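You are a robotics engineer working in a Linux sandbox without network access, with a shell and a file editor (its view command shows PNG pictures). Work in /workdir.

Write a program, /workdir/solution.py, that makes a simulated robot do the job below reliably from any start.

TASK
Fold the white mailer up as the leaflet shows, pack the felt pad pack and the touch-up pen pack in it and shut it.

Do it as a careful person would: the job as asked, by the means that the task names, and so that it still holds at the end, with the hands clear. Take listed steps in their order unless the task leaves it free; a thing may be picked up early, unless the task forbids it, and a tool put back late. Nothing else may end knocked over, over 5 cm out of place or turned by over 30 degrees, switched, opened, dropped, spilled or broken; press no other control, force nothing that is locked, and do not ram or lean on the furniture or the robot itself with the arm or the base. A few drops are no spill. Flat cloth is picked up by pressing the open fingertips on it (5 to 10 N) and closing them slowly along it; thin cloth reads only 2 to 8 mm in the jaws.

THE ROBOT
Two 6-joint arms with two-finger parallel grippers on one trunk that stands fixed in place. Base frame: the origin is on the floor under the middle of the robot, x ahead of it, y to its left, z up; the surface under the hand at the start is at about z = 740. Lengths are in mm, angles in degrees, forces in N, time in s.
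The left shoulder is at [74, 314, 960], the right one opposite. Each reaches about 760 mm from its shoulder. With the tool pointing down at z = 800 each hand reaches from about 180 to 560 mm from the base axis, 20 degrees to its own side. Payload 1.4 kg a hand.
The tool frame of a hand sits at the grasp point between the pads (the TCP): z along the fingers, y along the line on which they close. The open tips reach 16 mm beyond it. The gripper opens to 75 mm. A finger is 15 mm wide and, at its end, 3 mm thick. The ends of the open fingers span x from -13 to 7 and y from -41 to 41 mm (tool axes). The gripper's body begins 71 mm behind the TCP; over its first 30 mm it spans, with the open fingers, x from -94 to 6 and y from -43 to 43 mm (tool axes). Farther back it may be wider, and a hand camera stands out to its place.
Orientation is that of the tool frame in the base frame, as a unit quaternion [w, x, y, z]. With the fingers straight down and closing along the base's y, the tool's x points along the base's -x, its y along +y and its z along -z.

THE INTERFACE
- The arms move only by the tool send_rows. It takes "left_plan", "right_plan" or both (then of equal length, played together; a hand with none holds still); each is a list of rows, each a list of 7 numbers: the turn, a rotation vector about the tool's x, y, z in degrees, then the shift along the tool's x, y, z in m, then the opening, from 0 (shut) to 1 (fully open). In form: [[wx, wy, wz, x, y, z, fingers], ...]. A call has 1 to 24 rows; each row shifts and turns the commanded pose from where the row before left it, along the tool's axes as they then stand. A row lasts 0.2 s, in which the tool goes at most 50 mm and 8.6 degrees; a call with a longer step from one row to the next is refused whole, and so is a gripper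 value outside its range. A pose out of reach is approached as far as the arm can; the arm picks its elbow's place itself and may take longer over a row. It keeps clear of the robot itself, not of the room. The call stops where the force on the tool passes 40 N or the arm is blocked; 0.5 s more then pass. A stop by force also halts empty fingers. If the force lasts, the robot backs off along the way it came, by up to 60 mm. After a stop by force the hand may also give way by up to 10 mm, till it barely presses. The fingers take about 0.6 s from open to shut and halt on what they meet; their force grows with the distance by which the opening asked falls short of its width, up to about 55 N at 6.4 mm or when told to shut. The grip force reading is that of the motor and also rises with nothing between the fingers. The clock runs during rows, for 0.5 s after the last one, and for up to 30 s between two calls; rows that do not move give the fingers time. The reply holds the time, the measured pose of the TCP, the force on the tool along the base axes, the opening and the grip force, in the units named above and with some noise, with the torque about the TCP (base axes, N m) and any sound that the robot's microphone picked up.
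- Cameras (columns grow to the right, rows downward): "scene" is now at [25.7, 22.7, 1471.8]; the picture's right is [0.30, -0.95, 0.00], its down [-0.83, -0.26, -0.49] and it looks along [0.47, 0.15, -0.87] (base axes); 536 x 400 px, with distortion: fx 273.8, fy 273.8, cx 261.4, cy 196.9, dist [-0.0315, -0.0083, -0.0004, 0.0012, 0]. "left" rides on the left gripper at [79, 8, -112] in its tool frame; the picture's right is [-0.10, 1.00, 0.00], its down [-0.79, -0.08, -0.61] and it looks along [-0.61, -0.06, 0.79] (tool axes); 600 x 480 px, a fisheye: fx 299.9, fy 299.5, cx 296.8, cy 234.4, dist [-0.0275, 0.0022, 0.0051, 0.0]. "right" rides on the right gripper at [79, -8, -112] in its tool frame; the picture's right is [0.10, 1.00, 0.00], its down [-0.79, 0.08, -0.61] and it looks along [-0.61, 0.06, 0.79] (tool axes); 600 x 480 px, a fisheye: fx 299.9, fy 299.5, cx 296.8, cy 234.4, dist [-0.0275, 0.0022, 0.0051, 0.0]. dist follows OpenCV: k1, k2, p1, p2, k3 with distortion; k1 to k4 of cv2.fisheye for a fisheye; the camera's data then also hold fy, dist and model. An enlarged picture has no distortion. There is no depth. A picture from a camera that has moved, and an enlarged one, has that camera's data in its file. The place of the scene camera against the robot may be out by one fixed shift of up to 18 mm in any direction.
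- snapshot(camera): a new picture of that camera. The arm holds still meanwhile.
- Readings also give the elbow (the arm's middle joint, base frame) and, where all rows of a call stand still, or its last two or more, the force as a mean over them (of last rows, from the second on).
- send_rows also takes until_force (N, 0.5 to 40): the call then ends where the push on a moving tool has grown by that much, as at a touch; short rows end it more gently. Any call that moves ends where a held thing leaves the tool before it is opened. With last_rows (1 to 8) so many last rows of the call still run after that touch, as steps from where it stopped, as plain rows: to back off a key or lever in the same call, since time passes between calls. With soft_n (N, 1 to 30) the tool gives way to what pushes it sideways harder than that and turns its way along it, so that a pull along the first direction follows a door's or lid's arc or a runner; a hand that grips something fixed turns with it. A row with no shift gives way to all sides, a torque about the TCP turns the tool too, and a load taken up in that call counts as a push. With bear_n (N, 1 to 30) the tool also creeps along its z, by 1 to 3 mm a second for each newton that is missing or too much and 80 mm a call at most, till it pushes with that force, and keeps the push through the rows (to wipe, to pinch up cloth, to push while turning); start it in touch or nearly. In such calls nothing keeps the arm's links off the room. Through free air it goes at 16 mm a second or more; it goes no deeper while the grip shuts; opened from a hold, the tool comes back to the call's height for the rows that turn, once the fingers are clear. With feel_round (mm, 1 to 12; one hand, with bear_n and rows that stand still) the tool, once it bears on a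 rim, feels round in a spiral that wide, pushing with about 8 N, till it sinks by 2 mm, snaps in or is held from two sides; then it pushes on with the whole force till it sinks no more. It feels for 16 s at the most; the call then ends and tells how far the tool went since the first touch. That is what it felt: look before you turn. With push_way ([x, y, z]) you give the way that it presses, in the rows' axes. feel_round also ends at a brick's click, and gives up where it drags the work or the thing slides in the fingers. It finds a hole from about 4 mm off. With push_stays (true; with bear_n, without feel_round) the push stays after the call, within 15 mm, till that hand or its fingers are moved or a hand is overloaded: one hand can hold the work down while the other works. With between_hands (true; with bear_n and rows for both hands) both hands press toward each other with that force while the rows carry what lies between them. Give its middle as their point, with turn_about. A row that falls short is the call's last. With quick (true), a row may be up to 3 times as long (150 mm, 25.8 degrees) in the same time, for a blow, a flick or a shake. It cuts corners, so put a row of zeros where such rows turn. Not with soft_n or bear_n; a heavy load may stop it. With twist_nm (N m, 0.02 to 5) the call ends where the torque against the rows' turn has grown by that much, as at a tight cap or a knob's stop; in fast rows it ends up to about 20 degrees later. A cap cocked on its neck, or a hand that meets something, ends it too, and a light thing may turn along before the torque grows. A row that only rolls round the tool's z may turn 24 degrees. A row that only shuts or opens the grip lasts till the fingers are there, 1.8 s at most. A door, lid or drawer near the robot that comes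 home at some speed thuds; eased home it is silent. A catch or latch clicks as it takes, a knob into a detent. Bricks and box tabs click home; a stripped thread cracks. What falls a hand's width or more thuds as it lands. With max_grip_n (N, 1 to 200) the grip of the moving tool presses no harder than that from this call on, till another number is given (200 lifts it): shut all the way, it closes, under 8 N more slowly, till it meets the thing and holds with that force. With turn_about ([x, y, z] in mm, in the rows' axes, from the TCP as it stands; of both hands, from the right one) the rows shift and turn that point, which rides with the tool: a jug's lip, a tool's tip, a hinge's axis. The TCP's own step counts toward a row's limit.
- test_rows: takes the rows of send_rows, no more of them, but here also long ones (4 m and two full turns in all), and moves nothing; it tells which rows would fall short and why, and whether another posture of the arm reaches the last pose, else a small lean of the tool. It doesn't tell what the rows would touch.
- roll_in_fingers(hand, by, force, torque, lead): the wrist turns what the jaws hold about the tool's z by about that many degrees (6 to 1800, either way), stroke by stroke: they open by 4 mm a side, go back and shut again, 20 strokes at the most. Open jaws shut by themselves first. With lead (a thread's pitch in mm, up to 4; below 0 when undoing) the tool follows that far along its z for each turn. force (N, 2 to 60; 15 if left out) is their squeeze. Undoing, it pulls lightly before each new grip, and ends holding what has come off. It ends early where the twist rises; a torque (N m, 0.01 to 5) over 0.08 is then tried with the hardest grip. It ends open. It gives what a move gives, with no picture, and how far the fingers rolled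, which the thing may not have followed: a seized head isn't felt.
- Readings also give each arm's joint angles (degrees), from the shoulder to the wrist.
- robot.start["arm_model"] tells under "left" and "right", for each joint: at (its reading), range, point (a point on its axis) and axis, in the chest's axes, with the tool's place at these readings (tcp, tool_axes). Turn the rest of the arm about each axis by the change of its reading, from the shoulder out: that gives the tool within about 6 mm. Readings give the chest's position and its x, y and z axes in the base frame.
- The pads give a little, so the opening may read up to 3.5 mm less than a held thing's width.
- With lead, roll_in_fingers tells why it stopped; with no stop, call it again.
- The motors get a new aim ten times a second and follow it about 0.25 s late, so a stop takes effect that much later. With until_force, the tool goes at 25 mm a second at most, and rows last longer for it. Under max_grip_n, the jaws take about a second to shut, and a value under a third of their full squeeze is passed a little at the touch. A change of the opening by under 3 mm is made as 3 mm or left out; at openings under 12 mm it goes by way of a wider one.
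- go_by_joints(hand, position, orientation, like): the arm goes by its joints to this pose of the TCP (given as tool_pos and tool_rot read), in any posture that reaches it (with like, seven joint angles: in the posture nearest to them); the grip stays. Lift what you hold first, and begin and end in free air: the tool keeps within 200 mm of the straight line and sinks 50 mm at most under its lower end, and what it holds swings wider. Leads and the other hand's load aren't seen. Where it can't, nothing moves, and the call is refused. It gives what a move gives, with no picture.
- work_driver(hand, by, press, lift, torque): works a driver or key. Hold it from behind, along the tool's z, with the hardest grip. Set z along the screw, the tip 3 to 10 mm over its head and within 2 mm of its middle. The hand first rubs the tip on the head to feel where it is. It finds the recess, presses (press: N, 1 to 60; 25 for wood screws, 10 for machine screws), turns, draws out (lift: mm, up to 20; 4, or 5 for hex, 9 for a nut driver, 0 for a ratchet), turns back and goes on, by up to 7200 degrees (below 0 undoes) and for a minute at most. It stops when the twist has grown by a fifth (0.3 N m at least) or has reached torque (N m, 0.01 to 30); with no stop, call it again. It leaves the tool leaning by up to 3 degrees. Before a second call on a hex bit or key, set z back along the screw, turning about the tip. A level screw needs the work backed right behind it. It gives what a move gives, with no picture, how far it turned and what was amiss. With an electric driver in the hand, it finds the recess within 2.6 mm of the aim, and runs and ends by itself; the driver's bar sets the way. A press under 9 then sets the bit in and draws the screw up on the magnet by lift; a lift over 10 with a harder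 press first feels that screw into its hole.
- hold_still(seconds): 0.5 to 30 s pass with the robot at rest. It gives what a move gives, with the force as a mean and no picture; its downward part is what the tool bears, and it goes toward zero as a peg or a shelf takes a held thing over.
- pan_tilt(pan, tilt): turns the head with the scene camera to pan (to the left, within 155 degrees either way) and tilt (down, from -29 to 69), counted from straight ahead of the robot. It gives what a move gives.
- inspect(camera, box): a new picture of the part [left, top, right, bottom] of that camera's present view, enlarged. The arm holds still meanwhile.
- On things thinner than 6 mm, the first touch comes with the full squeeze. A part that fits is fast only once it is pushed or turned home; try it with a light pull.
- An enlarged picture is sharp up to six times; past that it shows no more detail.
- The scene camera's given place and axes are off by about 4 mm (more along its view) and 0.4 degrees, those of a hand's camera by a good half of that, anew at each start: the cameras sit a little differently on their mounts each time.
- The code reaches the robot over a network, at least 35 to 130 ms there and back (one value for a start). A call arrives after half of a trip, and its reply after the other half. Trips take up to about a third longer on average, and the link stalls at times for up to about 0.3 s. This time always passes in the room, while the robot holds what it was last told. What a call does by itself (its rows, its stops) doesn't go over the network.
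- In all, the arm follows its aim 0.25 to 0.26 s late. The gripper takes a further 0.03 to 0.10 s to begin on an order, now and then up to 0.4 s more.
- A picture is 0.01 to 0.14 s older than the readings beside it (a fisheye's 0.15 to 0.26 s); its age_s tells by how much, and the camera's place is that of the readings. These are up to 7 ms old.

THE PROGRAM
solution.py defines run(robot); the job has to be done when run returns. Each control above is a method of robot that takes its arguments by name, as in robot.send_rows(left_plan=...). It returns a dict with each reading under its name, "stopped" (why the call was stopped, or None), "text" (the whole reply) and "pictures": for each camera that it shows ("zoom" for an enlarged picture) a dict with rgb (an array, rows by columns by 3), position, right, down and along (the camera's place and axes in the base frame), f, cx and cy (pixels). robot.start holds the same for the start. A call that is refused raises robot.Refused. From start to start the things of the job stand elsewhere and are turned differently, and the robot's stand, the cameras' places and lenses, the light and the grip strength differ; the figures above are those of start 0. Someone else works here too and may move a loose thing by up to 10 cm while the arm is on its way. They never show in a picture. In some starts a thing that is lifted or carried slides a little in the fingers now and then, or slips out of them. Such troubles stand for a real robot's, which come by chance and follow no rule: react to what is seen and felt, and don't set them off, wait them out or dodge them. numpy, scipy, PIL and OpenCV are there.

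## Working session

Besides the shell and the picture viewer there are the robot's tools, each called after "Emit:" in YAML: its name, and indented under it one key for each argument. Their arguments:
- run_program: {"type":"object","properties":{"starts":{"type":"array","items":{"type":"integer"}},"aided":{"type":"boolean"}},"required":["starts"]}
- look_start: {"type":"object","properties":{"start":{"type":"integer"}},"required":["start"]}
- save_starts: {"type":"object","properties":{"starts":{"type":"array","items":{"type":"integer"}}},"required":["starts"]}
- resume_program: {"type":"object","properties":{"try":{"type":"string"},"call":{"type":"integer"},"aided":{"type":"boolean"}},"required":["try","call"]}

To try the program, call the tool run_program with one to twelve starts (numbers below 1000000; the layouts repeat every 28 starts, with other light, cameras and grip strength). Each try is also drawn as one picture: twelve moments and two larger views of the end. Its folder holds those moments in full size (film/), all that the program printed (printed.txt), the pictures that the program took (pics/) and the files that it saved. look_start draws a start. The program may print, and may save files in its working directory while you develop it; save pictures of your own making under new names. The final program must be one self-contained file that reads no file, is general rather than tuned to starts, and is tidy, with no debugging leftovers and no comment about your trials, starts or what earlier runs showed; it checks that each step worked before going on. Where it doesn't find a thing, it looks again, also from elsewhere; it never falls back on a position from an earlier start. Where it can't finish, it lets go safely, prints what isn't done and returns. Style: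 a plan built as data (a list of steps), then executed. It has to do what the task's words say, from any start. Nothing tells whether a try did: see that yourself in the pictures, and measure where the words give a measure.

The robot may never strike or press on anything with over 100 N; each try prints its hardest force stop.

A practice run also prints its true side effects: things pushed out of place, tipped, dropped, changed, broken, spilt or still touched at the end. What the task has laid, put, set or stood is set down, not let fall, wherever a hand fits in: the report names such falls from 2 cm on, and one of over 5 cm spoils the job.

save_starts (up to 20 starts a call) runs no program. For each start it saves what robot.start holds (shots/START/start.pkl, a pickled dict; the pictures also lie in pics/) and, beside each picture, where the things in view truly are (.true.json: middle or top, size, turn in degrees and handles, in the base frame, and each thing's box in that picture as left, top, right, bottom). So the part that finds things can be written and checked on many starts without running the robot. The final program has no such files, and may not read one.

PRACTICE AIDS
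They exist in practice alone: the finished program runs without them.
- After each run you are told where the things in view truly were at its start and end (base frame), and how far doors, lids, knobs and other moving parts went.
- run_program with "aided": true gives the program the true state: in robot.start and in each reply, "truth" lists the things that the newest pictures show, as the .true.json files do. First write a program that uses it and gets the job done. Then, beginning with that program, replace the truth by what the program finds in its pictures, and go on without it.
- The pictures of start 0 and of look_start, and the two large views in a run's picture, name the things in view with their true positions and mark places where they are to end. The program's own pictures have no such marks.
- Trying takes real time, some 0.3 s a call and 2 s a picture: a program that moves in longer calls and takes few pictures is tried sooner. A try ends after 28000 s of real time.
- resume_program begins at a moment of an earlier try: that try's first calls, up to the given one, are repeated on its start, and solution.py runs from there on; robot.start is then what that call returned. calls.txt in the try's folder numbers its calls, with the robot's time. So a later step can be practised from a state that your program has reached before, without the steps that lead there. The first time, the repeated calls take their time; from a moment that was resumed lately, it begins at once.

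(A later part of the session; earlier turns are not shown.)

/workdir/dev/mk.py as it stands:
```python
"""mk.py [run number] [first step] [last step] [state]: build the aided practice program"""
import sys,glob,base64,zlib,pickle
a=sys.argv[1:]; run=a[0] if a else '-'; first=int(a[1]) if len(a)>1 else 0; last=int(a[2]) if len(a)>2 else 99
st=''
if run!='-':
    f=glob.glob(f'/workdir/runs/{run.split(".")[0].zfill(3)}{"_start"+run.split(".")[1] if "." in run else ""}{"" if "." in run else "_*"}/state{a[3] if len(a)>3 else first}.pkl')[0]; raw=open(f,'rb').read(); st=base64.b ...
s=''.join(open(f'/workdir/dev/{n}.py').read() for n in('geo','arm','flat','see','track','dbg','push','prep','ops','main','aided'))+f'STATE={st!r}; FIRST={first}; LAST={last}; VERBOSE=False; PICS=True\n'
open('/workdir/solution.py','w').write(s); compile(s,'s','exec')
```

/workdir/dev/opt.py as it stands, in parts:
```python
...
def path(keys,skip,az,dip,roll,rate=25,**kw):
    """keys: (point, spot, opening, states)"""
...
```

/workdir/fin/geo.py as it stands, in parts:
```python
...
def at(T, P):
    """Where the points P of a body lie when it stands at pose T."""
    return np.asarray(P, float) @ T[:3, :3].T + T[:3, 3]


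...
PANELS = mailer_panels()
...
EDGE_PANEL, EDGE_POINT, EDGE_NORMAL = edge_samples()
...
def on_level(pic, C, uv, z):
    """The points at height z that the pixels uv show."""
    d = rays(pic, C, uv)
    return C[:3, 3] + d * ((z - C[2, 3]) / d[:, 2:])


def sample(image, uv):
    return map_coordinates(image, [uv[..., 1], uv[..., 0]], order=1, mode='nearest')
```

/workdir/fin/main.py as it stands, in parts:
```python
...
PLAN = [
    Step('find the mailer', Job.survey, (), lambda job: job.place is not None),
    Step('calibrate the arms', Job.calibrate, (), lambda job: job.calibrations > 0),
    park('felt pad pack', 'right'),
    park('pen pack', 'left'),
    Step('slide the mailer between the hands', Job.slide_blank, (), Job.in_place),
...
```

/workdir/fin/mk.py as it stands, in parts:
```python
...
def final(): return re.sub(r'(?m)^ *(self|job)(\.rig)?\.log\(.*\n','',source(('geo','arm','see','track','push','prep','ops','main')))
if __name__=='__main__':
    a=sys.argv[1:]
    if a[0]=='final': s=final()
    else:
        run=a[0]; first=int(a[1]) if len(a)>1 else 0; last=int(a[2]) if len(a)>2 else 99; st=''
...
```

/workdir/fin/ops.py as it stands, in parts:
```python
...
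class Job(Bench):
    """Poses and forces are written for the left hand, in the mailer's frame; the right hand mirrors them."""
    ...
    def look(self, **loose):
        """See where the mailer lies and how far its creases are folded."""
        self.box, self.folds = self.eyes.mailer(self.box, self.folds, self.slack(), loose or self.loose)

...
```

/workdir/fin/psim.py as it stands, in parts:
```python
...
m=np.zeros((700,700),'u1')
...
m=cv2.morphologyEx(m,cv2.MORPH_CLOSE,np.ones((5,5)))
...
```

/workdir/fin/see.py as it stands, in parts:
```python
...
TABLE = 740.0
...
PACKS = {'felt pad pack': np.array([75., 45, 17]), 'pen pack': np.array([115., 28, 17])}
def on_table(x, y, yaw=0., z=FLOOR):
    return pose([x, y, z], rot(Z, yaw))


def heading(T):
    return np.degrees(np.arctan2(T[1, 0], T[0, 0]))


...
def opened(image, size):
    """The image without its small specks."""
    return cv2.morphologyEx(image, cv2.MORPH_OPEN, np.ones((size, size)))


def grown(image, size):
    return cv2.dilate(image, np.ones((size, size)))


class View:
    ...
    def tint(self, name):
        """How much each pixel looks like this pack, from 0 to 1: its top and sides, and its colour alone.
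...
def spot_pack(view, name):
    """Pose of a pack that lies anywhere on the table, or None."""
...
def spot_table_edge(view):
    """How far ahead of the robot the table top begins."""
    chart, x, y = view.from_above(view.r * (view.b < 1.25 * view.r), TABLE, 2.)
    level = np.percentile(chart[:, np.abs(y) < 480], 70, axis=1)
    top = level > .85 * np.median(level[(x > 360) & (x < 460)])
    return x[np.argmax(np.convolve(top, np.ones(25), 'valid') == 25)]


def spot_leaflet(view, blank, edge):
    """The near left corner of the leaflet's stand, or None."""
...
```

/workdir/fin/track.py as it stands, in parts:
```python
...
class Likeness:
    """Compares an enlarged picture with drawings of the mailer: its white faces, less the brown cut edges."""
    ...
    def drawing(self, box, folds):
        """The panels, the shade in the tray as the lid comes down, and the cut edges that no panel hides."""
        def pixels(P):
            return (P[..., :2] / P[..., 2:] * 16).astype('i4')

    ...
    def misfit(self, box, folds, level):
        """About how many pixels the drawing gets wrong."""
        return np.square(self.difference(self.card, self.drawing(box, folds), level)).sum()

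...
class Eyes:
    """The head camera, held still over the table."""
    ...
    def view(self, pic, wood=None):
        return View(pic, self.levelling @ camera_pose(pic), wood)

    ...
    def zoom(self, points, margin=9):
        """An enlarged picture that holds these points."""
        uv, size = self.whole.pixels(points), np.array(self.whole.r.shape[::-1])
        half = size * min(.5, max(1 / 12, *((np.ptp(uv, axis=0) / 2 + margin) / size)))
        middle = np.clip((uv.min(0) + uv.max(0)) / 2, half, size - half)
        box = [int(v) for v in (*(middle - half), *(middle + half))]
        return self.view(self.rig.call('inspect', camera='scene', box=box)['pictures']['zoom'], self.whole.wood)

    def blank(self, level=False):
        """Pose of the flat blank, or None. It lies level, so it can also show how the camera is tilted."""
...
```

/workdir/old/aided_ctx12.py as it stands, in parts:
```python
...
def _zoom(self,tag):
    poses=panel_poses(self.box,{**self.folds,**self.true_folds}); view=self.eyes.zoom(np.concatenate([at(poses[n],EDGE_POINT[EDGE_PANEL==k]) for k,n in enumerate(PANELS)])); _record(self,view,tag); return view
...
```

```bash
cd /workdir; cat fin/mk.py fin/ex.py fin/dbg.py fin/aided.py fin/same.py; ls runs/139_start90 | head; sed -n 1,5p runs/139_start90/calls.txt | cut -c1-300
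```

```text
"""mk.py final | mk.py [run number] [first step] [last step] [state]: build the final or the shadow program"""
import sys,glob,base64,zlib,pickle,re
def source(names): return ''.join(open(f'/workdir/fin/{n}.py').read() for n in names)
def final(): return re.sub(r'(?m)^ *(self|job)(\.rig)?\.log\(.*\n','',source(('geo','arm','see','track','push','prep','ops','main')))
if __name__=='__main__':
    a=sys.argv[1:]
    if a[0]=='final': s=final()
    else:
        run=a[0]; first=int(a[1]) if len(a)>1 else 0; last=int(a[2]) if len(a)>2 else 99; st=''
        if run!='-':
            f=glob.glob(f'/workdir/runs/{run.split(".")[0].zfill(3)}{"_start"+run.split(".")[1] if "." in run else ""}{"" if "." in run else "_*"}/state{a[3] if len(a)>3 else first}.pkl')[0]; raw=open(f,'rb').read(); st=base64.b64encode(zlib.compress(raw)).decode(); print(f.split('/')[-2],'call',pickle.loads(raw)['calls'])
        s=source(('geo','arm','see','track','dbg','push','prep','ops','main','aided'))+f'STATE={st!r}; FIRST={first}; LAST={last}; VERBOSE=False; PICS=True\n'
    compile(s,'s','exec'); open('/workdir/solution.py','w').write(s)
"""ex.py run.start step last 'code': shadow build that takes the calibration from another try and re-reads the arms"""
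import sys,subprocess
subprocess.run([sys.executable,'/workdir/fin/mk.py',*sys.argv[1:4]])
s=open('/workdir/solution.py').read()
s=s.replace("    JOB=job\n","    JOB=job\n    for a in job.rig.arms.values(): a.read(robot.start); a.let_be()\n    "+sys.argv[4]+"\n")
open('/workdir/solution.py','w').write(s)


import pickle, time, base64, zlib
np.set_printoptions(precision=1, suppress=True, linewidth=170)
NAMES={'front wall':'front','back wall':'back','lid':'lid','tuck flap':'tuck',**{s+a:s+b for s in('left ','right ') for a,b in(('front ear','front ear'),('back ear','back ear'),('lid wing','wing'),('outer wall','outer'),('wall top','top'),('inner wall','inner'))}}
def truth(r):
    return {NAMES.get(k,k):t for t in r.get('truth',[]) for k in[t['name'].replace('white mailer ','')]}
def true_box(r,old=None):
    th=truth(r)
    if 'white mailer' not in th: return old
    m=th['white mailer']; nm={'front':(-51.5,0),'back':(51.5,0),'left outer':(0,93),'right outer':(0,-93)}
    A=[(v,th[k]['pivot'][:2]) for k,v in nm.items() if k in th]+[((0,0),m['centre'][:2])]
    x=least_squares(lambda x:np.r_[np.ravel([at(pose([x[0],x[1],0],rot([0,0,1],x[2])),[*a,0])[:2]-b for a,b in A]),x[2]-m['yaw']-90],[*m['centre'][:2],m['yaw']+90]).x
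    return pose([*x[:2],741.4],rot([0,0,1],x[2]))
def fine(r):
    th=truth(r); m=th.get('white mailer',{})
    return ' '.join(f"{''.join(w[0] for w in k.split()) if ' ' in k else k}={t['now']:.0f}" for k,t in sorted(th.items()) if 'now' in t and abs(t['now'])>1.5)+(f" @{m['centre'][0]:.0f},{m['centre'][1]:.0f},{m['centre'][2]:.0f} y{m['yaw']+90:.0f} t{m['tilt']}" if m else '')


# ================================================================ practice only: the truth is logged, never used
DATA,LOG,SEEN=[],[],{}
def _record(job,tag):
    r=job.rig.reply; th=truth(r); job.true_folds.update({k:t['now'] for k,t in th.items() if 'now' in t}); job.true=true_box(r,job.true)
    DATA.append(dict(call=job.rig.calls,step=job.step,tag=tag,folds=dict(job.true_folds),seen=[k for k in th if k in PANELS],box=job.gauge@job.true,prior=(job.box,dict(job.folds)),levelling=job.eyes.levelling,wood=job.eyes.whole.wood,
        arms={n:(a.true_chain(a.q),a.width) for n,a in job.rig.arms.items()},packs={k:(t['centre'],t['yaw'],t.get('tilt')) for k,t in th.items() if k[-4:]=='pack'},gauge=job.gauge,slack=job.slack(),loose=job.asked))
    pickle.dump(DATA,open('data.pkl','wb'))
_zoom=Eyes.zoom
def _zoomed(self,*a,**k):
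    v=_zoom(self,*a,**k)
    if AIDED and JOB.step>7: _record(JOB,JOB.tag)
    return v
Eyes.zoom=_zoomed
def _log(self,tag,pic=False):
    if tag[:2]=='==':
        LOG.append(f'{tag} ({self.step}) call {self.rig.calls}')
        if self.tries: print('again',self.step)
        return
    if isinstance(pic,Arm):
        a=pic; pic=False; N=inv(self.box)@a.now; w=a.width/2
        tag+=f" tip {at(N,[6,w*a.side,TIP]).round(1)} F{np.round(self.rig.reply.get(a.name+'_force',0))}"
        if VERBOSE: self.rig.snapshot(a)
    if (pic and PICS or tag[:7]=='trouble') and self.step>7:
        self.tag=tag; self.eyes.zoom(np.concatenate([at(T,o[1,:,:3]) for T,o in zip(panel_poses(self.box,{**self.folds,**self.true_folds}).values(),FACES)]))
    o=' '.join(f"{a.name[0]}{at(inv(self.box)@a.now,END).round().astype(int)}w{a.width:.0f}" for a in self.rig.moved if at(a.now,END)[2]<920 and self.box is not None)
    LOG.append(f"  {self.rig.calls} {tag}: {news(self)} | {o}"); open('log.txt','w').write('\n'.join(LOG))
def news(self):
    now=fine(self.rig.reply).split(); seen=SEEN.copy(); SEEN.update({re.match('[a-z]+=|.',w).group():w for w in now})
    return ' '.join(w for w in now if w not in seen.values())
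_play=Rig.play
def _played(self,plans,**k):
    self.moved=list(plans); return _play(self,plans,**k)
Rig.play=_played
Rig.log=lambda s,q:setattr(s,'q',q)
def short(k): return ''.join(w[0] for w in k.split()) if ' ' in k else k
def brief(f): return ' '.join(f"{short(k)}={v:.0f}" for k,v in f.items() if abs(v)>1.5)
_look=Job.look
def _looked(self,**loose):
    self.tag,self.asked='look',loose or self.loose; free=[*self.slack(),*self.asked]; _look(self,**loose); o=''
    if AIDED:
        d,w=gap(self.gauge@self.true,self.box); bad=[k for k in free if k in DATA[-1]['seen'] and abs(self.folds[k]-self.true_folds[k])>{'front':3,'back':4,'lid':8,'outer':5,'top':99,'inner':99,'tuck':25}.get(k.split()[-1],9)]
        if bad or np.abs(d).max()>3.5 or abs(w[2])>1.2: o=f" OFF {np.r_[d[:2],w[2]]} "+' '.join(f'{short(k)}={self.true_folds[k]:.0f}' for k in bad)
    LOG.append(f'  {self.rig.calls} look {self.box[:2,3]} {heading(self.box):.1f} q{self.rig.q:.2f} {brief({k:self.folds[k] for k in free})}{o}')
Job.log,Job.look,Job.tag,Job.asked=_log,_looked,'',{}
_find=Bench.find_blank
def _found(self,level=False):
    _find(self,level)
    if AIDED: self.true=true_box(self.rig.reply); self.gauge=self.box@inv(self.true)
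    LOG.append(f'  blank {self.box[:2,3]} {heading(self.box):.1f}')
Bench.find_blank=_found
_pack=Bench.find_pack
def _packed(self,n,a):
    T=_pack(self,n,a); LOG.append(f'  {n} {T[:2,3]} {heading(T):.0f}'); return T
Bench.find_pack=_packed
_sight=Bench.sight
def _sighted(self,a,**k):
    self.rig.settle(); N=a.now; ok=_sight(self,a,**k); LOG.append(f'  sight {a.name} {ok} {gap(N,a.now)[0]} {gap(N,a.now)[1]}'); return ok
Bench.sight=_sighted
_call=Rig.call
def _counted(self,c,**k):
    self.calls+=1; r=_call(self,c,**k)
    extra={k for k in set(r)-KNOWN if not any(w in k for w in('stops so far','stopped in','joints allow','mean force','times; it','taken'))}
    if extra or r.get('stopped'): LOG.append(f"    {self.calls} {({k:str(r[k])[:80] for k in extra})} {r.get('stopped')}")
    return r
KNOWN={h+k for h in HANDS for k in('_tool_pos','_tool_rot','_force','_moment','_gripper_width','_grasp_force','_joint angles','_elbow')}|{'time','text','stopped','pictures','truth','chest position','chest axes','head pan, tilt'}
Rig.call=_counted; Rig.calls=0; Rig.moved=[]
def dump(job):
    e=job.eyes
    return {'arms':{n:a.__dict__ for n,a in job.rig.arms.items()},'job':{k:v for k,v in job.__dict__.items() if k not in('rig','left','right','eyes','holds','taken')},
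            'holds':{a.name:v for a,v in job.holds.items()},'eyes':e and ({k:v for k,v in e.whole.pic.items() if k!='rgb'},e.levelling,e.whole.wood,(np.nan_to_num(e.scenery)*15).round().astype('u1')),'calls':job.rig.calls}
def restore(robot,st):
    job=Job.__new__(Job); rig=job.rig=Rig.__new__(Rig); rig.robot=robot; rig.reply=robot.start; rig.arms={}; rig.heard=set(); rig.moved=[]
    for n,d in st['arms'].items(): rig.arms[n]=Arm.__new__(Arm); rig.arms[n].__dict__.update(d)
    job.left=rig.left=rig.arms['left']; job.right=rig.right=rig.arms['right']; job.__dict__.update({'taken':{},**st['job']}); rig.calls=st['calls']
    job.holds={a:st.get('holds',{}).get(n) for n,a in rig.arms.items()}
    e=job.eyes=Eyes.__new__(Eyes); pic,e.levelling,wood,sc=st['eyes']; e.scenery=sc/np.float32(15); e.rig=rig; e.gaze=(0,60); e.whole=e.view({**pic,'rgb':np.full((400,536,3),200,'u1')},wood)
    return job
def run(robot):
    global JOB,AIDED
    AIDED='truth' in robot.start
    if STATE: job=restore(robot,pickle.loads(zlib.decompress(base64.b64decode(STATE))))
    else: job=Job(robot); job.true_folds={}
    JOB=job
    try:
        for k,step in list(enumerate(PLAN))[FIRST:LAST]:
            pickle.dump(dump(job),open(f'state{k}.pkl','wb')); job.step=k
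            if not carry_out(job,step): print('NOT DONE',k,step.title); break
            if k==0: LOG.append(f'  edge {job.edge} leaflet {job.leaflet} place {job.place[:2,3]}')
        else: pickle.dump(dump(job),open(f'state{k+1}.pkl','wb'))
    finally: open('log.txt','w').write('\n'.join(LOG))
    print('end call',job.rig.calls,'looks off:',sum('OFF' in l for l in LOG),brief(job.true_folds or job.folds))
"""rows of the dev build and of the final build, with a perfect robot and stubbed sight"""
import sys,pickle,numpy as np,mk,ast,builtins,re
old=''.join(open(f'/workdir/dev/{n}.py').read() for n in('geo','arm','flat','see','track','push','prep','ops','main'))
AFTER={6:dict(front=55,back=40),7:dict(front=84),8:dict(back=50),9:dict(back=85),10:{'left wing':-3},11:{'right wing':-2},12:{'left front ear':95},13:{'left back ear':95},14:{'right front ear':95},15:{'right back ear':95},24:dict(tuck=80),25:{'right wing':90},26:{'left wing':90}}
def rows(src,tries):
    g={}; exec(src,g); out=[]
    class Robot: start=pickle.load(open('/workdir/shots/6/start.pkl','rb'))
    Job,Rig=g['Job'],g['Rig']; job=Job(Robot); job.box=g['on_table'](440,24,1); job.place=g['on_table'](436,20); job.leaflet=np.array([540.,-170]); job.edge=200; job.tries=tries
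    job.packs={'felt pad pack':g['on_table'](420,-250,40,748.5),'pen pack':g['on_table'](420,330,70,748.5)}
    def call(self,c,**k):
        out.append((step,c,k))
        for a in self.arms.values(): a.q=a.goal_q; a.reading=a.chain(a.q)[0]; a.width=a.grip or held
        return {'stopped':None}
    Rig.call=call; Rig.snapshot=lambda s,a:None; Job.log=lambda *a:0; Job.sight=lambda s,a,**k:a.sightings.append(0) or True; Job.see_packs=lambda s:0
    Job.find_blank=lambda s,*a,**k:0; Job.find_pack=lambda s,n,a:s.packs[n]; Job.pack_in_hand_view=lambda s,a,n:s.packs[n]; Job.hand_view=lambda s,a:0; g['spot_pack']=lambda v,n:job.packs[n]
    def look(s,**k):
        out.append((step,'look',{'slack':s.slack(),**k}))
        if 'lid' in k: s.folds['lid']=k['lid'][-1]-12
    Job.look=look
    for step,st in list(enumerate(g['PLAN']))[1:]:
        held={2:45,22:45,3:28,23:28}.get(step,0)
        if step==4:
            p=g['Pusher']((job.left,job.right),job.edge,job.leaflet,{}).plan(g['on_table'](400,90,50),job.place,25); job.travel({a:g['raised'](q[0],50) for a,q in p.items()}); job.shove(p); continue
        st.action(job,*[job.rig.arms.get(w,w) for w in st.arguments]); job.folds.update(AFTER.get(step,{}))
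    return out
for tries in(0,1):
    A,B=rows(old,tries),rows(mk.final(),tries); bad=0
    for a,b in zip(A,B):
        ok=a[:2]==b[:2] and a[2].keys()==b[2].keys() and all(np.shape(v)==np.shape(b[2][k]) and np.allclose(v,b[2][k],atol=1e-6) if k.endswith('plan') or k in('position','orientation','like') else v==b[2][k] for k,v in a[2].items())
        if not ok and bad<3: print('differs',a[0],a[1],b[1],list(a[2]),list(b[2]))
        bad+=not ok
    print(len(A),len(B),'bad',bad)
s=mk.final(); t=ast.parse(s); words=re.findall(r'\w+',s)
defs={n.name for n in ast.walk(t) if isinstance(n,(ast.FunctionDef,ast.ClassDef))}|{n.id for n in ast.walk(t) if isinstance(n,ast.Name) and isinstance(n.ctx,ast.Store)}|{n.attr for n in ast.walk(t) if isinstance(n,ast.Attribute) and isinstance(n.ctx,ast.Store)}|{n.arg for n in ast.walk(t) if isinstance(n,ast.arg)}|{(a.asname or a.name) for n in ast.walk(t) if isinstance(n,(ast.Import,ast.ImportFrom)) for a in n.names}
print('once',[d for d in defs if words.count(d)==1])
print('undefined',{n.id for n in ast.walk(t) if isinstance(n,ast.Name)}-defs-set(dir(builtins)))
print('long',[i+1 for i,l in enumerate(s.split('\n')) if len(l)>120],'lines',s.count('\n'))
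calls.txt
film
film.png
pics
printed.txt
solution.py
1 4.6 s send_rows
2 5.8 s pan_tilt
3 5.8 s snapshot
4 5.9 s snapshot
5 6.2 s inspect
```

```bash
cd /workdir; ls runs/139_start90/pics | tr '\n' ' ' | cut -c1-2500; echo; cat runs/139_start90/pics/186_zoom.json; sed -n 1,219p fin/see.py
```

```text
000_left.json 000_left.png 000_right.json 000_right.png 000_scene.json 000_scene.png 004_scene.json 004_scene.png 005_scene.json 005_scene.png 006_zoom.json 006_zoom.png 007_scene.json 007_scene.png 012_left.json 012_left.png 013_right.json 013_right.png 016_left.json 016_left.png 017_right.json 017_right.png 021_left.json 021_left.png 022_right.json 022_right.png 025_left.json 025_left.png 026_right.json 026_right.png 030_left.json 030_left.png 031_right.json 031_right.png 034_scene.json 034_scene.png 035_zoom.json 035_zoom.png 036_scene.json 036_scene.png 037_scene.json 037_scene.png 041_right.json 041_right.png 043_right.json 043_right.png 054_scene.json 054_scene.png 055_scene.json 055_scene.png 056_scene.json 056_scene.png 060_left.json 060_left.png 062_left.json 062_left.png 073_scene.json 073_scene.png 074_scene.json 074_scene.png 075_zoom.json 075_zoom.png 079_left.json 079_left.png 080_right.json 080_right.png 089_scene.json 089_scene.png 090_zoom.json 090_zoom.png 095_left.json 095_left.png 096_right.json 096_right.png 106_scene.json 106_scene.png 107_zoom.json 107_zoom.png 112_left.json 112_left.png 113_right.json 113_right.png 116_left.json 116_left.png 117_right.json 117_right.png 121_left.json 121_left.png 122_right.json 122_right.png 126_left.json 126_left.png 127_right.json 127_right.png 131_left.json 131_left.png 132_right.json 132_right.png 134_scene.json 134_scene.png 135_zoom.json 135_zoom.png 136_scene.json 136_scene.png 137_scene.json 137_scene.png 140_right.json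 140_right.png 144_zoom.json 144_zoom.png 169_zoom.json 169_zoom.png 175_zoom.json 175_zoom.png 186_zoom.json 186_zoom.png 197_zoom.json 197_zoom.png 208_zoom.json 208_zoom.png 219_zoom.json 219_zoom.png 230_zoom.json 230_zoom.png 240_zoom.json 240_zoom.png 244_zoom.json 244_zoom.png 

{"position": [29.9, -0.1, 1473.0], "right": [-0.0015, -1.0, 0.0], "down": [-0.865, 0.0013, -0.5017], "along": [0.5017, -0.0008, -0.865], "f": 774.7, "cx": 284.8, "cy": 271.9, "age_s": 0.019}

# ---------------------------------------------------------------- seeing
TABLE = 740.0
FLOOR = TABLE + 1.4
CUBE = np.array(list(itertools.product((-.5, .5), repeat=3)))
PACKS = {'felt pad pack': np.array([75., 45, 17]), 'pen pack': np.array([115., 28, 17])}


def on_table(x, y, yaw=0., z=FLOOR):
    return pose([x, y, z], rot(Z, yaw))


def heading(T):
    return np.degrees(np.arctan2(T[1, 0], T[0, 0]))


def slid(T, v):
    """Pose T shifted by v[:2] and turned by v[2] on the table."""
    return nudge(T, [v[0], v[1], 0, 0, 0, v[2]])


def closed(image, size):
    """The image with its small gaps filled."""
    return cv2.morphologyEx(image, cv2.MORPH_CLOSE, np.ones((size, size)))


def opened(image, size):
    """The image without its small specks."""
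    return cv2.morphologyEx(image, cv2.MORPH_OPEN, np.ones((size, size)))


def grown(image, size):
    return cv2.dilate(image, np.ones((size, size)))


class View:
    """A picture, with its colours measured against those of the table top."""

    def __init__(self, pic, camera, wood=None):
        self.pic, self.camera = pic, camera
        rgb = cv2.GaussianBlur(pic['rgb'].astype('f4'), (0, 0), .7)
        if wood is None:
            r, g, b = colours = rgb.reshape(-1, 3)[::7].T
            wood = np.median(colours.T[(r > 90) & (b < .72 * r) & (g > .66 * r)], 0)
        self.wood = wood
        self.r, self.g, self.b = np.moveaxis(rgb / wood, -1, 0)
        self.white, self.green = np.clip((self.b - 1.25) / .45, 0, 1), (self.g + .03) / (self.r + .03)

    def pixels(self, P):
        return project(self.pic, self.camera, P)

    def faces(self, lit=False):
        """How much each pixel looks like a white face of the card, or only like a well lit one, from 0 to 1."""
        blue = self.b - self.r
        around, red = closed(blue, 7), closed(self.r, 7)
        signs = [(around / np.maximum(red * red, .2) - .08) / .2, blue / np.maximum(around, .05) * 1.25 - .1,
                 (red - .35) / .3]
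        return np.prod(np.clip(signs[:2 + lit], 0, 1), 0)

    def grey(self):
        """The ratio of blue to red in things without colour."""
        return np.median((self.b / (self.r + .01))[self.b > 1.3 * self.r + .02])

    def tint(self, name):
        """How much each pixel looks like this pack, from 0 to 1: its top and sides, and its colour alone.
        Glare turns the pen pack pink by adding white, to which one mix of the colours is blind."""
        if name == 'pen pack':
            pink = np.minimum((.6 * self.r - self.g + .4 * self.b - .04) / .04, (1.17 - self.green) / .07)
            return (np.clip(np.maximum((.98 - self.green) / .2, pink), 0, 1),) * 2
        body = np.clip((self.green - 1.04) / .24, 0, 1) * np.clip((1.15 - self.r) / .25, 0, 1)
        return body, body * np.clip(cv2.GaussianBlur(self.b - self.grey() * self.r, (0, 0), 2) / .08, 0, 1)

    def from_above(self, image, z, step, x=(130, 870), y=(-560, 560)):
        """The image as a map of the level z: rows run along x, columns along y."""
        x, y = np.arange(*x, step), np.arange(*y, step)
        uv = self.pixels(np.stack(np.broadcast_arrays(x[:, None], y, z), -1)).astype('f4')
        return cv2.remap(image.astype('f4'), uv[..., 0], uv[..., 1], cv2.INTER_LINEAR), x, y


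def best_match(chart, x, y, shape, yaws, margin):
    """Where on a chart the polygons shape(yaw) are filled best, with the least of anything around them."""
    step, best = x[1] - x[0], (-np.inf, None)
    half = int((max(np.hypot(*p.T).max() for yaw in yaws for p in shape(yaw)) + margin) / step) + 1
    chart = cv2.copyMakeBorder(chart, half, half, half, half, cv2.BORDER_CONSTANT, value=0)
    for yaw in yaws:
        body = np.zeros((2 * half + 1,) * 2, 'f4')
        for p in shape(yaw):
            cv2.fillPoly(body, [((p / step + half)[:, ::-1] * 16).astype('i4')], 1, shift=4)
        rim = grown(body, int(margin / step) * 2 + 1) - body
        score = (cv2.matchTemplate(chart, body / body.sum(), cv2.TM_CCORR)
                 - cv2.matchTemplate(np.abs(chart), rim / rim.sum(), cv2.TM_CCORR))
        i, j = np.unravel_index(score.argmax(), score.shape)
        if score[i, j] > best[0]:
            best = score[i, j], (x[i], y[j], yaw)
    return best


def spot_blank(view):
    """Rough pose of the flat blank anywhere on the table, or None."""
    def outline(yaw):
        return [panel[3] @ rot(Z, yaw)[:2, :2].T for panel in PANELS.values()]
    score, place = best_match(*view.from_above(view.white, TABLE + CARD, 4.), outline, range(0, 360, 3), 16)
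    return on_table(*place) if score > .55 else None


def spot_pack(view, name):
    """Pose of a pack that lies anywhere on the table, or None."""
    size, (body, colour) = PACKS[name], view.tint(name)
    corners, middle = CUBE * size, TABLE + size[2] / 2

    def silhouette(yaw, slant=np.zeros(2)):
        P = corners @ rot(Z, yaw).T
        return [cv2.convexHull((P[:, :2] + P[:, 2:] * slant).astype('f4'))[:, 0]]

    def filled(tint, step, *window):
        chart, x, y = view.from_above(tint, middle, step, *window)
        chart = closed(chart, int(8 / step) * 2 + 1)
        return chart - .6 * (1 - chart) * view.from_above(view.white, middle, step, *window)[0], x, y
    score, (x, y, yaw) = best_match(*filled(colour, 3.), silhouette, range(0, 180, 6), 15)
    if score < .5:
        return None
    slant = ([x, y] - view.camera[:2, 3]) / (view.camera[2, 3] - middle)
    score, place = best_match(*filled(body, .7, (x - 90, x + 90), (y - 90, y + 90)), lambda a: silhouette(a, slant),
                              yaw + np.arange(-12, 12.1, 1.5), 9)
    return on_table(*place, middle) if score > .55 else None


def shows_in_tray(view, box, name):
    """Whether enough of this pack shows in the mailer's tray."""
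    length, width, height = PACKS[name]
    colour = view.green < .84 if name == 'pen pack' else view.b > 1.45 * view.grey() * (view.r + .02)
    x, y = np.arange(-45, 75.), np.arange(-90, 91.)
    uv = view.pixels(at(box, np.stack(np.broadcast_arrays(x[:, None], y, CARD / 2 + height), -1))).astype('f4')
    chart = cv2.remap(colour.astype('u1'), uv[..., 0], uv[..., 1], cv2.INTER_NEAREST)
    return opened(closed(chart, 5), 4).sum() >= .15 * length * width


def spot_table_edge(view):
    """How far ahead of the robot the table top begins."""
    chart, x, y = view.from_above(view.r * (view.b < 1.25 * view.r), TABLE, 2.)
    level = np.percentile(chart[:, np.abs(y) < 480], 70, axis=1)
    top = level > .85 * np.median(level[(x > 360) & (x < 460)])
    return x[np.argmax(np.convolve(top, np.ones(25), 'valid') == 25)]


def spot_leaflet(view, blank, edge):
    """The near left corner of the leaflet's stand, or None."""
    chart, x, y = view.from_above((view.b > 1.3) & (view.b > 1.45 * view.r), TABLE, 3.)
    chart = (chart > .5) & (x[:, None] > edge + 150) & (x[:, None] < edge + 500) & (y < 100) & (y > -400)
    covered = np.zeros(chart.shape, 'u1')
    for panel in PANELS.values():
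        outline = at(blank, np.c_[panel[3], np.zeros(len(panel[3]))])[:, :2]
        cv2.fillPoly(covered, [((outline - [x[0], y[0]]) / 3)[:, ::-1].round().astype('i4')], 1)
    chart = closed(chart.astype('u1'), 3) > grown(covered, 7)
    _, labels, stats, _ = cv2.connectedComponentsWithStats(opened(chart.astype('u1'), 5))
    if len(stats) < 2 or stats[1:, 4].max() < 600:
        return None
    i, j = np.nonzero(labels == 1 + stats[1:, 4].argmax())
    near = np.percentile(x[i], 1)
    return np.array([near, np.percentile(y[j][x[i] < near + 50], 99.5)])


def fit_flat(pic, place, spread, reaches):
    """Fit the flat blank's outline; place(x) gives the camera's and the blank's pose for the unknowns x.
    Returns both poses, and the number and the share of the edge points that agree with them."""
    blue = cv2.GaussianBlur(pic['rgb'][:, :, 2].astype('f4'), (0, 0), .7)
    dark = grown(opened((pic['rgb'].max(2) < 85).astype('u1'), 7), 9).astype('f4')
    P, x = EDGE_POINT + [0, 0, CARD / 2], np.zeros(len(spread))
    for reach in reaches:
        C, T = place(x)
        uv = project(pic, C, at(T, P))
        n = unit(project(pic, C, at(T, P + np.cross([0, 0, 1], EDGE_NORMAL))) - uv)[:, ::-1] * [1, -1]
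        n *= np.sign(((project(pic, C, at(T, P + EDGE_NORMAL)) - uv) * n).sum(1))[:, None]
        s = np.arange(-reach - 1, reach + 1.1, .5)
        profile = sample(blue, uv[:, None] + n[:, None] * s[:, None])
        drop, s = (profile[:, :-4] - profile[:, 4:]) * (profile[:, :-4] > 110), s[2:-2]
        k = np.clip(np.argmax(drop * np.exp(-.5 * (s / reach) ** 2), 1), 1, len(s) - 2)
        a, b, c = (drop[np.arange(len(k)), k + i] for i in (-1, 0, 1))
        found = uv + n * (s[k] + .5 * np.clip(.5 * (a - c) / (a - 2 * b + c - 1e-6), -1, 1))[:, None]
        ok = (b > 20) & (uv > 4).all(1) & (uv < np.array(blue.shape[::-1]) - 4).all(1)
        ok &= (sample(dark, found) < .1) & (sample(dark, uv) < .1)

        def misfit(x):
            C, T = place(x)
            return np.r_[((project(pic, C, at(T, P[ok])) - found[ok]) * n[ok]).sum(1), x / spread * .3]
        fit = least_squares(misfit, x, loss='cauchy', f_scale=max(.4, reach / 6), max_nfev=8)
        x = fit.x
    good = (np.abs(fit.fun[:ok.sum()]) < 1).sum()
    return *place(x), good, good / max(ok.sum(), 1)


def finger_tips(pic, mount):
    """Pixels of the two open fingertips in a hand camera's picture, or None where they do not stand out."""
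    found = []
    u, v = np.meshgrid(*[np.arange(-16, 16.01, .25)] * 2)
    for uv in project(pic, mount, TIP_MARKS):
        patch = sample(pic['rgb'].max(2).astype('f4'), np.stack([u, v], -1) + uv)
        low, high = np.percentile(patch, (6, 65))
        labels = cv2.connectedComponents((patch < (low + high) / 2).astype('u1'))[1]
        finger = labels == np.bincount(labels[-1][labels[-1] > 0], minlength=2).argmax()
        if high - low < 60 or not finger.any():
            return None
        end = finger & (v < v[finger].min() + 3)
        if not 12 < end.sum() / 16 < 22:
            return None
        found.append(uv + [u[end].mean(), v[end].mean()])
    return np.array(found)


def fit_mount(pic, mount):
    """The hand camera's pose in the tool frame, from where it sees the fingertips."""
    tips, spread = finger_tips(pic, mount), np.array([2, 2, 2, .25, .25, .25])
    if tips is None:
        return mount

    def misfit(x):
        return np.r_[(project(pic, nudge(mount, x), TIP_MARKS) - tips).ravel() / .3, x / spread]
    return nudge(mount, least_squares(misfit, np.zeros(6)).x)
```

```bash
cd /workdir; cat > fin/rep.py <<'EOF'
"""replay of the looks of an unaided try, without the arms' readings"""
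import sys,json,glob,os,numpy as np,cv2
sys.path.insert(0,'/workdir/fin'); import mk
G={}; exec(mk.final(),G); globals().update({k:v for k,v in G.items() if k[0]!='_'})
np.set_printoptions(precision=1,suppress=True,linewidth=170)
def load(run,n,kind):
    f=f'/workdir/runs/{run}/pics/{n:03d}_{kind}'; d=json.load(open(f+'.json')); d={k:np.array(v) if isinstance(v,list) else v for k,v in d.items()}
    d['rgb']=cv2.imread(f+'.png')[...,::-1].copy(); return d
class FakeRig:
    arms={}
    def __init__(s,run): s.run=run; s.queue=[]
    def call(s,c,**k):
        if c=='pan_tilt': return {}
        n=s.queue.pop(0) if len(s.queue)>1 else s.queue[0]; kind='scene' if c=='snapshot' else 'zoom'
        return {'pictures':{kind:load(s.run,n,kind)}}
def unc(view,rig):
    packs=(view.green<.86)|(view.tint('felt pad pack')[1]>.6)&(view.r<.5); packs=grown(opened(packs.astype('u1'),7),5)
    dark=grown(opened((view.r<.45).astype('u1'),13),13); m=1-(packs|dark)
    for x0,y0,x1,y1 in getattr(rig,'mask',[]): m[y0:y1,x0:x1]=0
    return m
G['uncovered']=unc
def begin(run,first=(4,5,6)):
    rig=FakeRig(run); rig.queue=list(first); eyes=Eyes(rig,0,60); eyes.blank(True); return rig,eyes
def blanks(run):
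    n=sorted(int(os.path.basename(f)[:-9]) for f in glob.glob(f'/workdir/runs/{run}/pics/*_zoom.png'))
    return [k for k in n if os.path.exists(f'/workdir/runs/{run}/pics/{k-1:03d}_scene.png')]
def brief(f): return ' '.join(f"{''.join(w[0] for w in k.split()) if ' ' in k else k}={v:.0f}" for k,v in f.items() if abs(v)>1.5)
EOF
cat > /tmp/r90.py <<'EOF'
import sys; sys.path.insert(0,'/workdir/fin')
from rep import *
rig,eyes=begin('139_start90'); rig.queue=[134,135]; box=eyes.blank(); print(box[:2,3],heading(box))
job=Job.__new__(Job); job.eyes=eyes; job.box=box; job.folds=dict.fromkeys(PANELS,0.); job.locked=set(); job.holds={}
for n,st,mask in ((144,8,[(0,0,290,200),(380,190,540,330)]),(169,8,[(0,90,130,200),(380,30,540,150)]),(175,8,[(0,90,130,200)]),(186,9,[(0,90,130,200)]),(197,9,[(0,90,130,200)]),(208,9,[(0,90,130,200)]),(244,9,[])):
    rig.queue=[n]; rig.mask=mask; job.loose=PLAN[st].loose
    if n==169: job.folds['floor']=0
    job.look(); print(n,job.box[:2,3],round(heading(job.box),1),brief(job.folds))
EOF
python /tmp/r90.py
cat > /tmp/r88.py <<'EOF'
import sys; sys.path.insert(0,'/workdir/fin')
from rep import *
for run in sys.argv[1:]:
    rig,eyes=begin(run); v=eyes.view(load(run,7,'scene')); rig.queue=[5,6]; box=eyes.blank(); edge=spot_table_edge(v); print(run,'edge',edge,'leaflet',spot_leaflet(v,box,edge)); out=[]
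    for n in blanks(run):
        rig.queue=[n-1,n]; T=eyes.blank(); out.append(f'{n}:'+('-' if T is None else '%.0f,%.0f,%.0f'%(*T[:2,3],heading(T))))
    print(' '.join(out))
    v=eyes.view(load(run,n-1,'scene')); print({k:(T[:2,3],round(heading(T))) for k in PACKS for T in [spot_pack(v,k)] if T is not None})
EOF
python /tmp/r88.py 139_start88 139_start94; cat runs/139_start88/printed.txt | cut -c1-200; cat fin/psim.py
```

```text
[438.3  16.2] 0.012425033372386929
144 [437.6  16.7] -0.4 
169 [442.1  15.7] -0.0 front=63 back=43
175 [442.3  15.6] 0.2 front=60 back=40 lid=2 lw=-2
186 [442.6  15.4] 0.2 front=61 back=40 lid=2 lfe=-6 lw=-2 rfe=-7 rbe=2
197 [443.  15.] 0.2 front=61 back=41 lid=2 lfe=-7 lw=-2 rfe=-7 rbe=2
208 [443.2  14.9] 0.2 front=61 back=41 lid=2 lfe=-6 lw=-2 rfe=-7 rbe=2
244 [444.2  14.6] 0.2 front=61 back=40 lid=2 lfe=-7 lbe=4 lw=-2 rfe=-8 rbe=4
139_start88 edge 214.0 leaflet [ 550. -146.]
6:339,27,114 36:339,27,114 58:339,27,114 82:328,17,98 99:321,10,90 117:316,-10,88 132:312,3,81 144:311,8,81 155:311,12,82 166:311,16,83 177:308,20,84 190:307,30,87 207:309,72,81 217:308,76,80 228:304,74,77 238:300,71,75 249:298,75,75 260:297,86,78 272:293,84,76 285:292,101,78 297:290,104,80 308:289,116,81 318:288,120,82 329:283,117,79 339:279,114,77 352:280,134,79 363:280,145,82 373:278,149,83 384:274,145,80 395:274,156,83 405:273,160,86 415:272,164,87 426:266,162,84 437:265,166,85 447:265,169,88 457:265,174,89 468:261,185,90 470:261,185,90 472:261,185,90 474:261,185,90 476:261,185,90
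{'pen pack': (array([411.6, 428.7]), 176)}
slide the mailer between the hands: the mailer does not follow the fingers
slide the mailer between the hands: the mailer lies out of reach
slide the mailer between the hands: the mailer lies out of reach
slide the mailer between the hands: the mailer lies out of reach
slide the mailer between the hands: the mailer lies out of reach
slide the mailer between the hands: the mailer lies out of reach
Not done: slide the mailer between the hands; calibrate the arms there; lay the felt pad pack aside; lay the pen pack aside; raise the front wall; fold the front wall up; raise the back wall; fold the
"""psim.py first last [x:code]: the pusher against a quasi-static model of the blank"""
import sys,pickle,time,numpy as np,cv2
opt=lambda k,d:([v[2:] for v in sys.argv[1:] if v[:2]==k+':']+[d])[0]
import mk; src=mk.final()
for r in [v[2:] for v in sys.argv if v[:2]=='r:']:
    a,b=r.split('=>'); assert a in src,a; src=src.replace(a,b)
exec(src)
np.set_printoptions(precision=0,suppress=True,linewidth=170)
LAY=[(430,108,20,310,643,-119),(536,90,-128,298,628,-191),(459,115,-117,244,589,-134),(493,-23,0,260,547,-257),(325,6,114,198,532,-170),(442,63,112,302,586,-191),(451,-29,6,302,640,-148),
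(500,93,-148,310,658,-113),(369,-83,20,260,542,-209),(407,14,124,260,598,-134),(417,124,-113,198,544,-107),(437,23,26,242,595,-116),(402,39,-20,246,487,-182),(462,65,11,268,601,-77),(562,162,-143,358,655,-47)]
m=np.zeros((700,700),'u1')
for p in PANELS.values(): cv2.fillPoly(m,[((p[3]+300)[:,::-1]*16).round().astype('i4')],1,shift=4)
m=cv2.morphologyEx(m,cv2.MORPH_CLOSE,np.ones((5,5)))
SD=cv2.GaussianBlur(cv2.distanceTransform(1-m,2,5)-cv2.distanceTransform(m,2,5),(0,0),1); GX,GY=np.gradient(SD)
MU=float(opt('m',.25)); V=opt('v',0)
def simulate(B,paths,rng):
    P={a:np.array([at(T,END) for T in p])+[*rng.normal(0,1.5,2),0] for a,p in paths.items()}
    for a in P: P[a][1:]-=unit(P[a][-1]-P[a][-2]+1e-9)*1.5
    off=[a for a in P if SD[tuple(np.clip(at(inv(B),P[a][0])[:2]+300,0,699).astype(int))]<2]
    for k in range(1,len(next(iter(P.values())))):
        for t in np.arange(6):
            C=[]
            for a in P:
                if a in off: continue
                p=at(inv(B),P[a][k-1]+(P[a][k]-P[a][k-1])*t/6); v=B[:3,:3].T@(P[a][k]-P[a][k-1])/6; i=tuple(np.clip(p[:2]+300,0,699).round().astype(int))
                n=-unit(np.array([GX[i],GY[i],1e-9])); d=SD[i]-4
                if d<-9: return B
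                if d<3:
                    c=p+n*SD[i]-HUB*X; tt=np.cross(Z,n); J=[np.array([f[0],f[1],np.cross(c,f)[2]/GYRATION]) for f in(n,tt)]; C.append((J,v@n-d*(1 if d>0 else .5),v@tt,[0,0]))
            w=np.zeros(3)
            for _ in range(25 if C else 0):
                for J,vn,vt,l in C:
                    new=np.clip(l[0]+(vn-J[0]@w)/(J[0]@J[0]),0,30); w+=J[0]*(new-l[0]); l[0]=new
                    new=np.clip(l[1]+(vt-J[1]@w)/(J[1]@J[1]),-MU*l[0],MU*l[0]); w+=J[1]*(new-l[1]); l[1]=new
            B=B@pose(HUB*X)@on_table(*w[:2],np.degrees(w[2]/GYRATION),0)@pose(-HUB*X)
    return B
class Robot: start=pickle.load(open('/workdir/shots/6/start.pkl','rb'))
a=[int(v) for v in sys.argv[1:] if ':' not in v]; out=[]; LEN=[]; BAD=[]
for case in range(a[0],a[1]):
    rng=np.random.default_rng(case); x,y,yaw,edge,lx,ly=LAY[int(opt('l',case%15))]
    job=Bench(Robot); job.edge,job.leaflet=edge,np.array([lx,ly],float); job.true=on_table(x,y,yaw)
    while case>=15:
        job.true=on_table(edge+rng.uniform(110,245),rng.uniform(-85,125),rng.uniform(-180,180))
        if opt('n',0): job.true=on_table(x+rng.uniform(-40,15),y+rng.uniform(-40,40),yaw+rng.uniform(-10,10))
        if off_leaflet(job.leaflet,at(job.true,EDGE_POINT))>25 and at(job.true,EDGE_POINT)[:,0].min()>edge-75: break
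    job.choose_place(); job.place=eval(opt('p','job.place')); px,py=job.place[:2,3]; E=at(job.true,EDGE_POINT)[:,1]
    job.packs={'felt pad pack':on_table(max(px-20,edge+80),-max(405-py,min(-E.min()+110,510)),0,748),'pen pack':on_table(max(px-20,edge+80),max(py+405,min(E.max()+110,510)),0,748)}
    exec(opt('x','pass'))
    n=[0]; worst=[99]
    def find(): job.box=slid(job.true,[*rng.normal(0,.5,2),0])
    def shove(paths):
        n[0]+=1; job.true=simulate(job.true,paths,rng); worst[0]=min(worst[0],off_leaflet(job.leaflet,at(job.true,EDGE_POINT)))
        for arm,p in paths.items():
            for T in (*p[::3],raised(p[-1],60)) if opt('f',0) else (): arm.goal_q=arm.solve(T,arm.goal_q)[0]
        if V: print('  ',*[at(inv(job.box)@p[1],END)[:2] for p in paths.values()],len(paths[job.left])-2,'->',job.true[:2,3],round(heading(job.true)))
    def travel(goals):
        if not opt('f',0): return
        for arm,T in goals.items():
            try: r=job.free_route(arm,T); LEN.append(len(r))
            except Trouble as e:
                LEN.append(0); BAD.append((arm.name,arm.goal_q,T,job.leaflet))
                if V: print('   ',e)
                r=[*arm.postures([T])] or [arm.goal_q]
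            arm.goal_q=r[-1]
    for arm in(job.left,job.right): arm.goal_q=next(arm.postures([pose([250,arm.side*420,950],DOWN)]))
    job.find_blank,job.shove=find,shove; job.travel=travel; job.move=lambda *a,**k:0; job.sight=lambda a:True; t=time.time(); ok=''
    if V: print(job.true[:2,3],round(heading(job.true)),'place',job.place[:2,3],'edge',edge,'leaflet',job.leaflet)
    for job.tries in range(int(opt('t',1))):
        try: job.slide_blank(); break
        except Trouble as e: ok+='F'+str(e)[11:14]
    out.append(n[0]); print(f'{case}:{n[0]}{ok}'+(f'(leaf {worst[0]:.0f})' if worst[0]<10 else ''),end=' ',flush=True)
print('| mean %.1f'%np.mean(out))
if opt('f',0): print('routes',np.bincount(LEN)); pickle.dump(BAD,open('/tmp/bad.pkl','wb'))Traceback (most recent call last):
  File "/tmp/r88.py", line 4, in <module>
    rig,eyes=begin(run); v=eyes.view(load(run,7,'scene')); rig.queue=[5,6]; box=eyes.blank(); edge=spot_table_edge(v); print(run,'edge',edge,'leaflet',spot_leaflet(v,box,edge)); out=[]
             ~~~~~^^^^^
  File "/workdir/fin/rep.py", line 23, in begin
    rig=FakeRig(run); rig.queue=list(first); eyes=Eyes(rig,0,60); eyes.blank(True); return rig,eyes
                                                  ~~~~^^^^^^^^^^
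  File "<string>", line 870, in __init__
  File "<string>", line 876, in wide
  File "/workdir/fin/rep.py", line 15, in call
    return {'pictures':{kind:load(s.run,n,kind)}}
                             ~~~~^^^^^^^^^^^^^^
  File "/workdir/fin/rep.py", line 7, in load
    f=f'/workdir/runs/{run}/pics/{n:03d}_{kind}'; d=json.load(open(f+'.json')); d={k:np.array(v) if isinstance(v,list) else v for k,v in d.items()}
                                                              ~~~~^^^^^^^^^^^
FileNotFoundError: [Errno 2] No such file or directory: '/workdir/runs/139_start94/pics/004_scene.json'
```

```bash
cd /workdir; cat > /tmp/r90b.py <<'EOF'
import sys; sys.path.insert(0,'/workdir/fin')
from rep import *
rig,eyes=begin('139_start90'); rig.queue=[134,135]; box=eyes.blank()
box=on_table(442.6,15.4,.2); f=dict.fromkeys(PANELS,0.); f.update(back=40)
rig.queue=[186]; rig.mask=[(0,90,130,200)]; view=eyes.zoom(at(box,EDGE_POINT))
ground=on_level(view.pic,view.camera,np.indices(view.r.shape)[::-1].reshape(2,-1).T,TABLE); behind=sample(eyes.scenery,eyes.whole.pixels(ground)).reshape(view.r.shape)
L=Likeness(view,behind,unc(view,rig),False)
ims=[view.pic['rgb'][...,::-1],L.card,L.known*255]
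for a,e in((61,-7),(88,0),(88,-25)):
    g={**f,'front':a,'left front ear':e,'right front ear':e}; ims.append(L.drawing(box,g)); print(a,e,[round(L.misfit(box,g,l)) for l in(2,1)])
for a in range(50,110,5): print(a,[round(L.misfit(box,{**f,'front':a,'left front ear':e,'right front ear':e},2)) for e in(10,0,-10,-20,-30,-40)])
ims=[i if i.ndim==3 else cv2.cvtColor(i,cv2.COLOR_GRAY2BGR) for i in ims]
cv2.imwrite('/tmp/m.png',np.vstack([np.hstack(ims[:3]),np.hstack(ims[3:])]))
EOF
python /tmp/r90b.py; ls runs/139_start94/pics/*.png | xargs -n1 basename | tr '\n' ' ' | sed 's/.png//g' | cut -c1-900;  cat runs/139_start94/printed.txt | cut -c1-200
```

```text
61 -7 [877, 707]
88 0 [983, 835]
88 -25 [1013, 859]
50 [1281, 1311, 1434, 1513, 1475, 1420]
55 [1127, 1109, 1205, 1281, 1247, 1188]
60 [940, 920, 911, 966, 971, 984]
65 [941, 968, 915, 1015, 1074, 1095]
70 [967, 950, 935, 1071, 1149, 1182]
75 [1001, 986, 954, 1055, 1180, 1221]
80 [1015, 1004, 957, 1047, 1155, 1223]
85 [978, 974, 905, 975, 1079, 1164]
90 [1000, 1002, 942, 968, 1058, 1142]
95 [1027, 1031, 985, 998, 1068, 1134]
100 [1010, 1012, 971, 985, 1044, 1106]
105 [995, 996, 964, 957, 1019, 1072]
000_left 000_right 000_scene 005_scene 006_scene 007_zoom 008_scene 013_left 014_right 017_left 018_right 022_left 023_right 026_left 028_right 032_left 033_right 037_scene 038_zoom 039_scene 040_scene 043_right 046_right 056_scene 057_scene 058_scene 061_left 064_left 075_scene 076_scene 077_zoom 081_left 082_right 093_scene 094_zoom 095_scene 096_zoom 097_scene 098_zoom 099_scene 100_zoom 101_scene 102_zoom 103_scene 104_zoom 
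slide the mailer between the hands: the left arm does not reach [425. 293. 801.]
slide the mailer between the hands: the left arm does not reach [425. 293. 801.]
slide the mailer between the hands: the left arm does not reach [425. 293. 801.]
slide the mailer between the hands: the left arm does not reach [425. 293. 801.]
slide the mailer between the hands: the left arm does not reach [425. 293. 801.]
slide the mailer between the hands: the left arm does not reach [425. 293. 801.]
Not done: slide the mailer between the hands; calibrate the arms there; lay the felt pad pack aside; lay the pen pack aside; raise the front wall; fold the front wall up; raise the back wall; fold the
```

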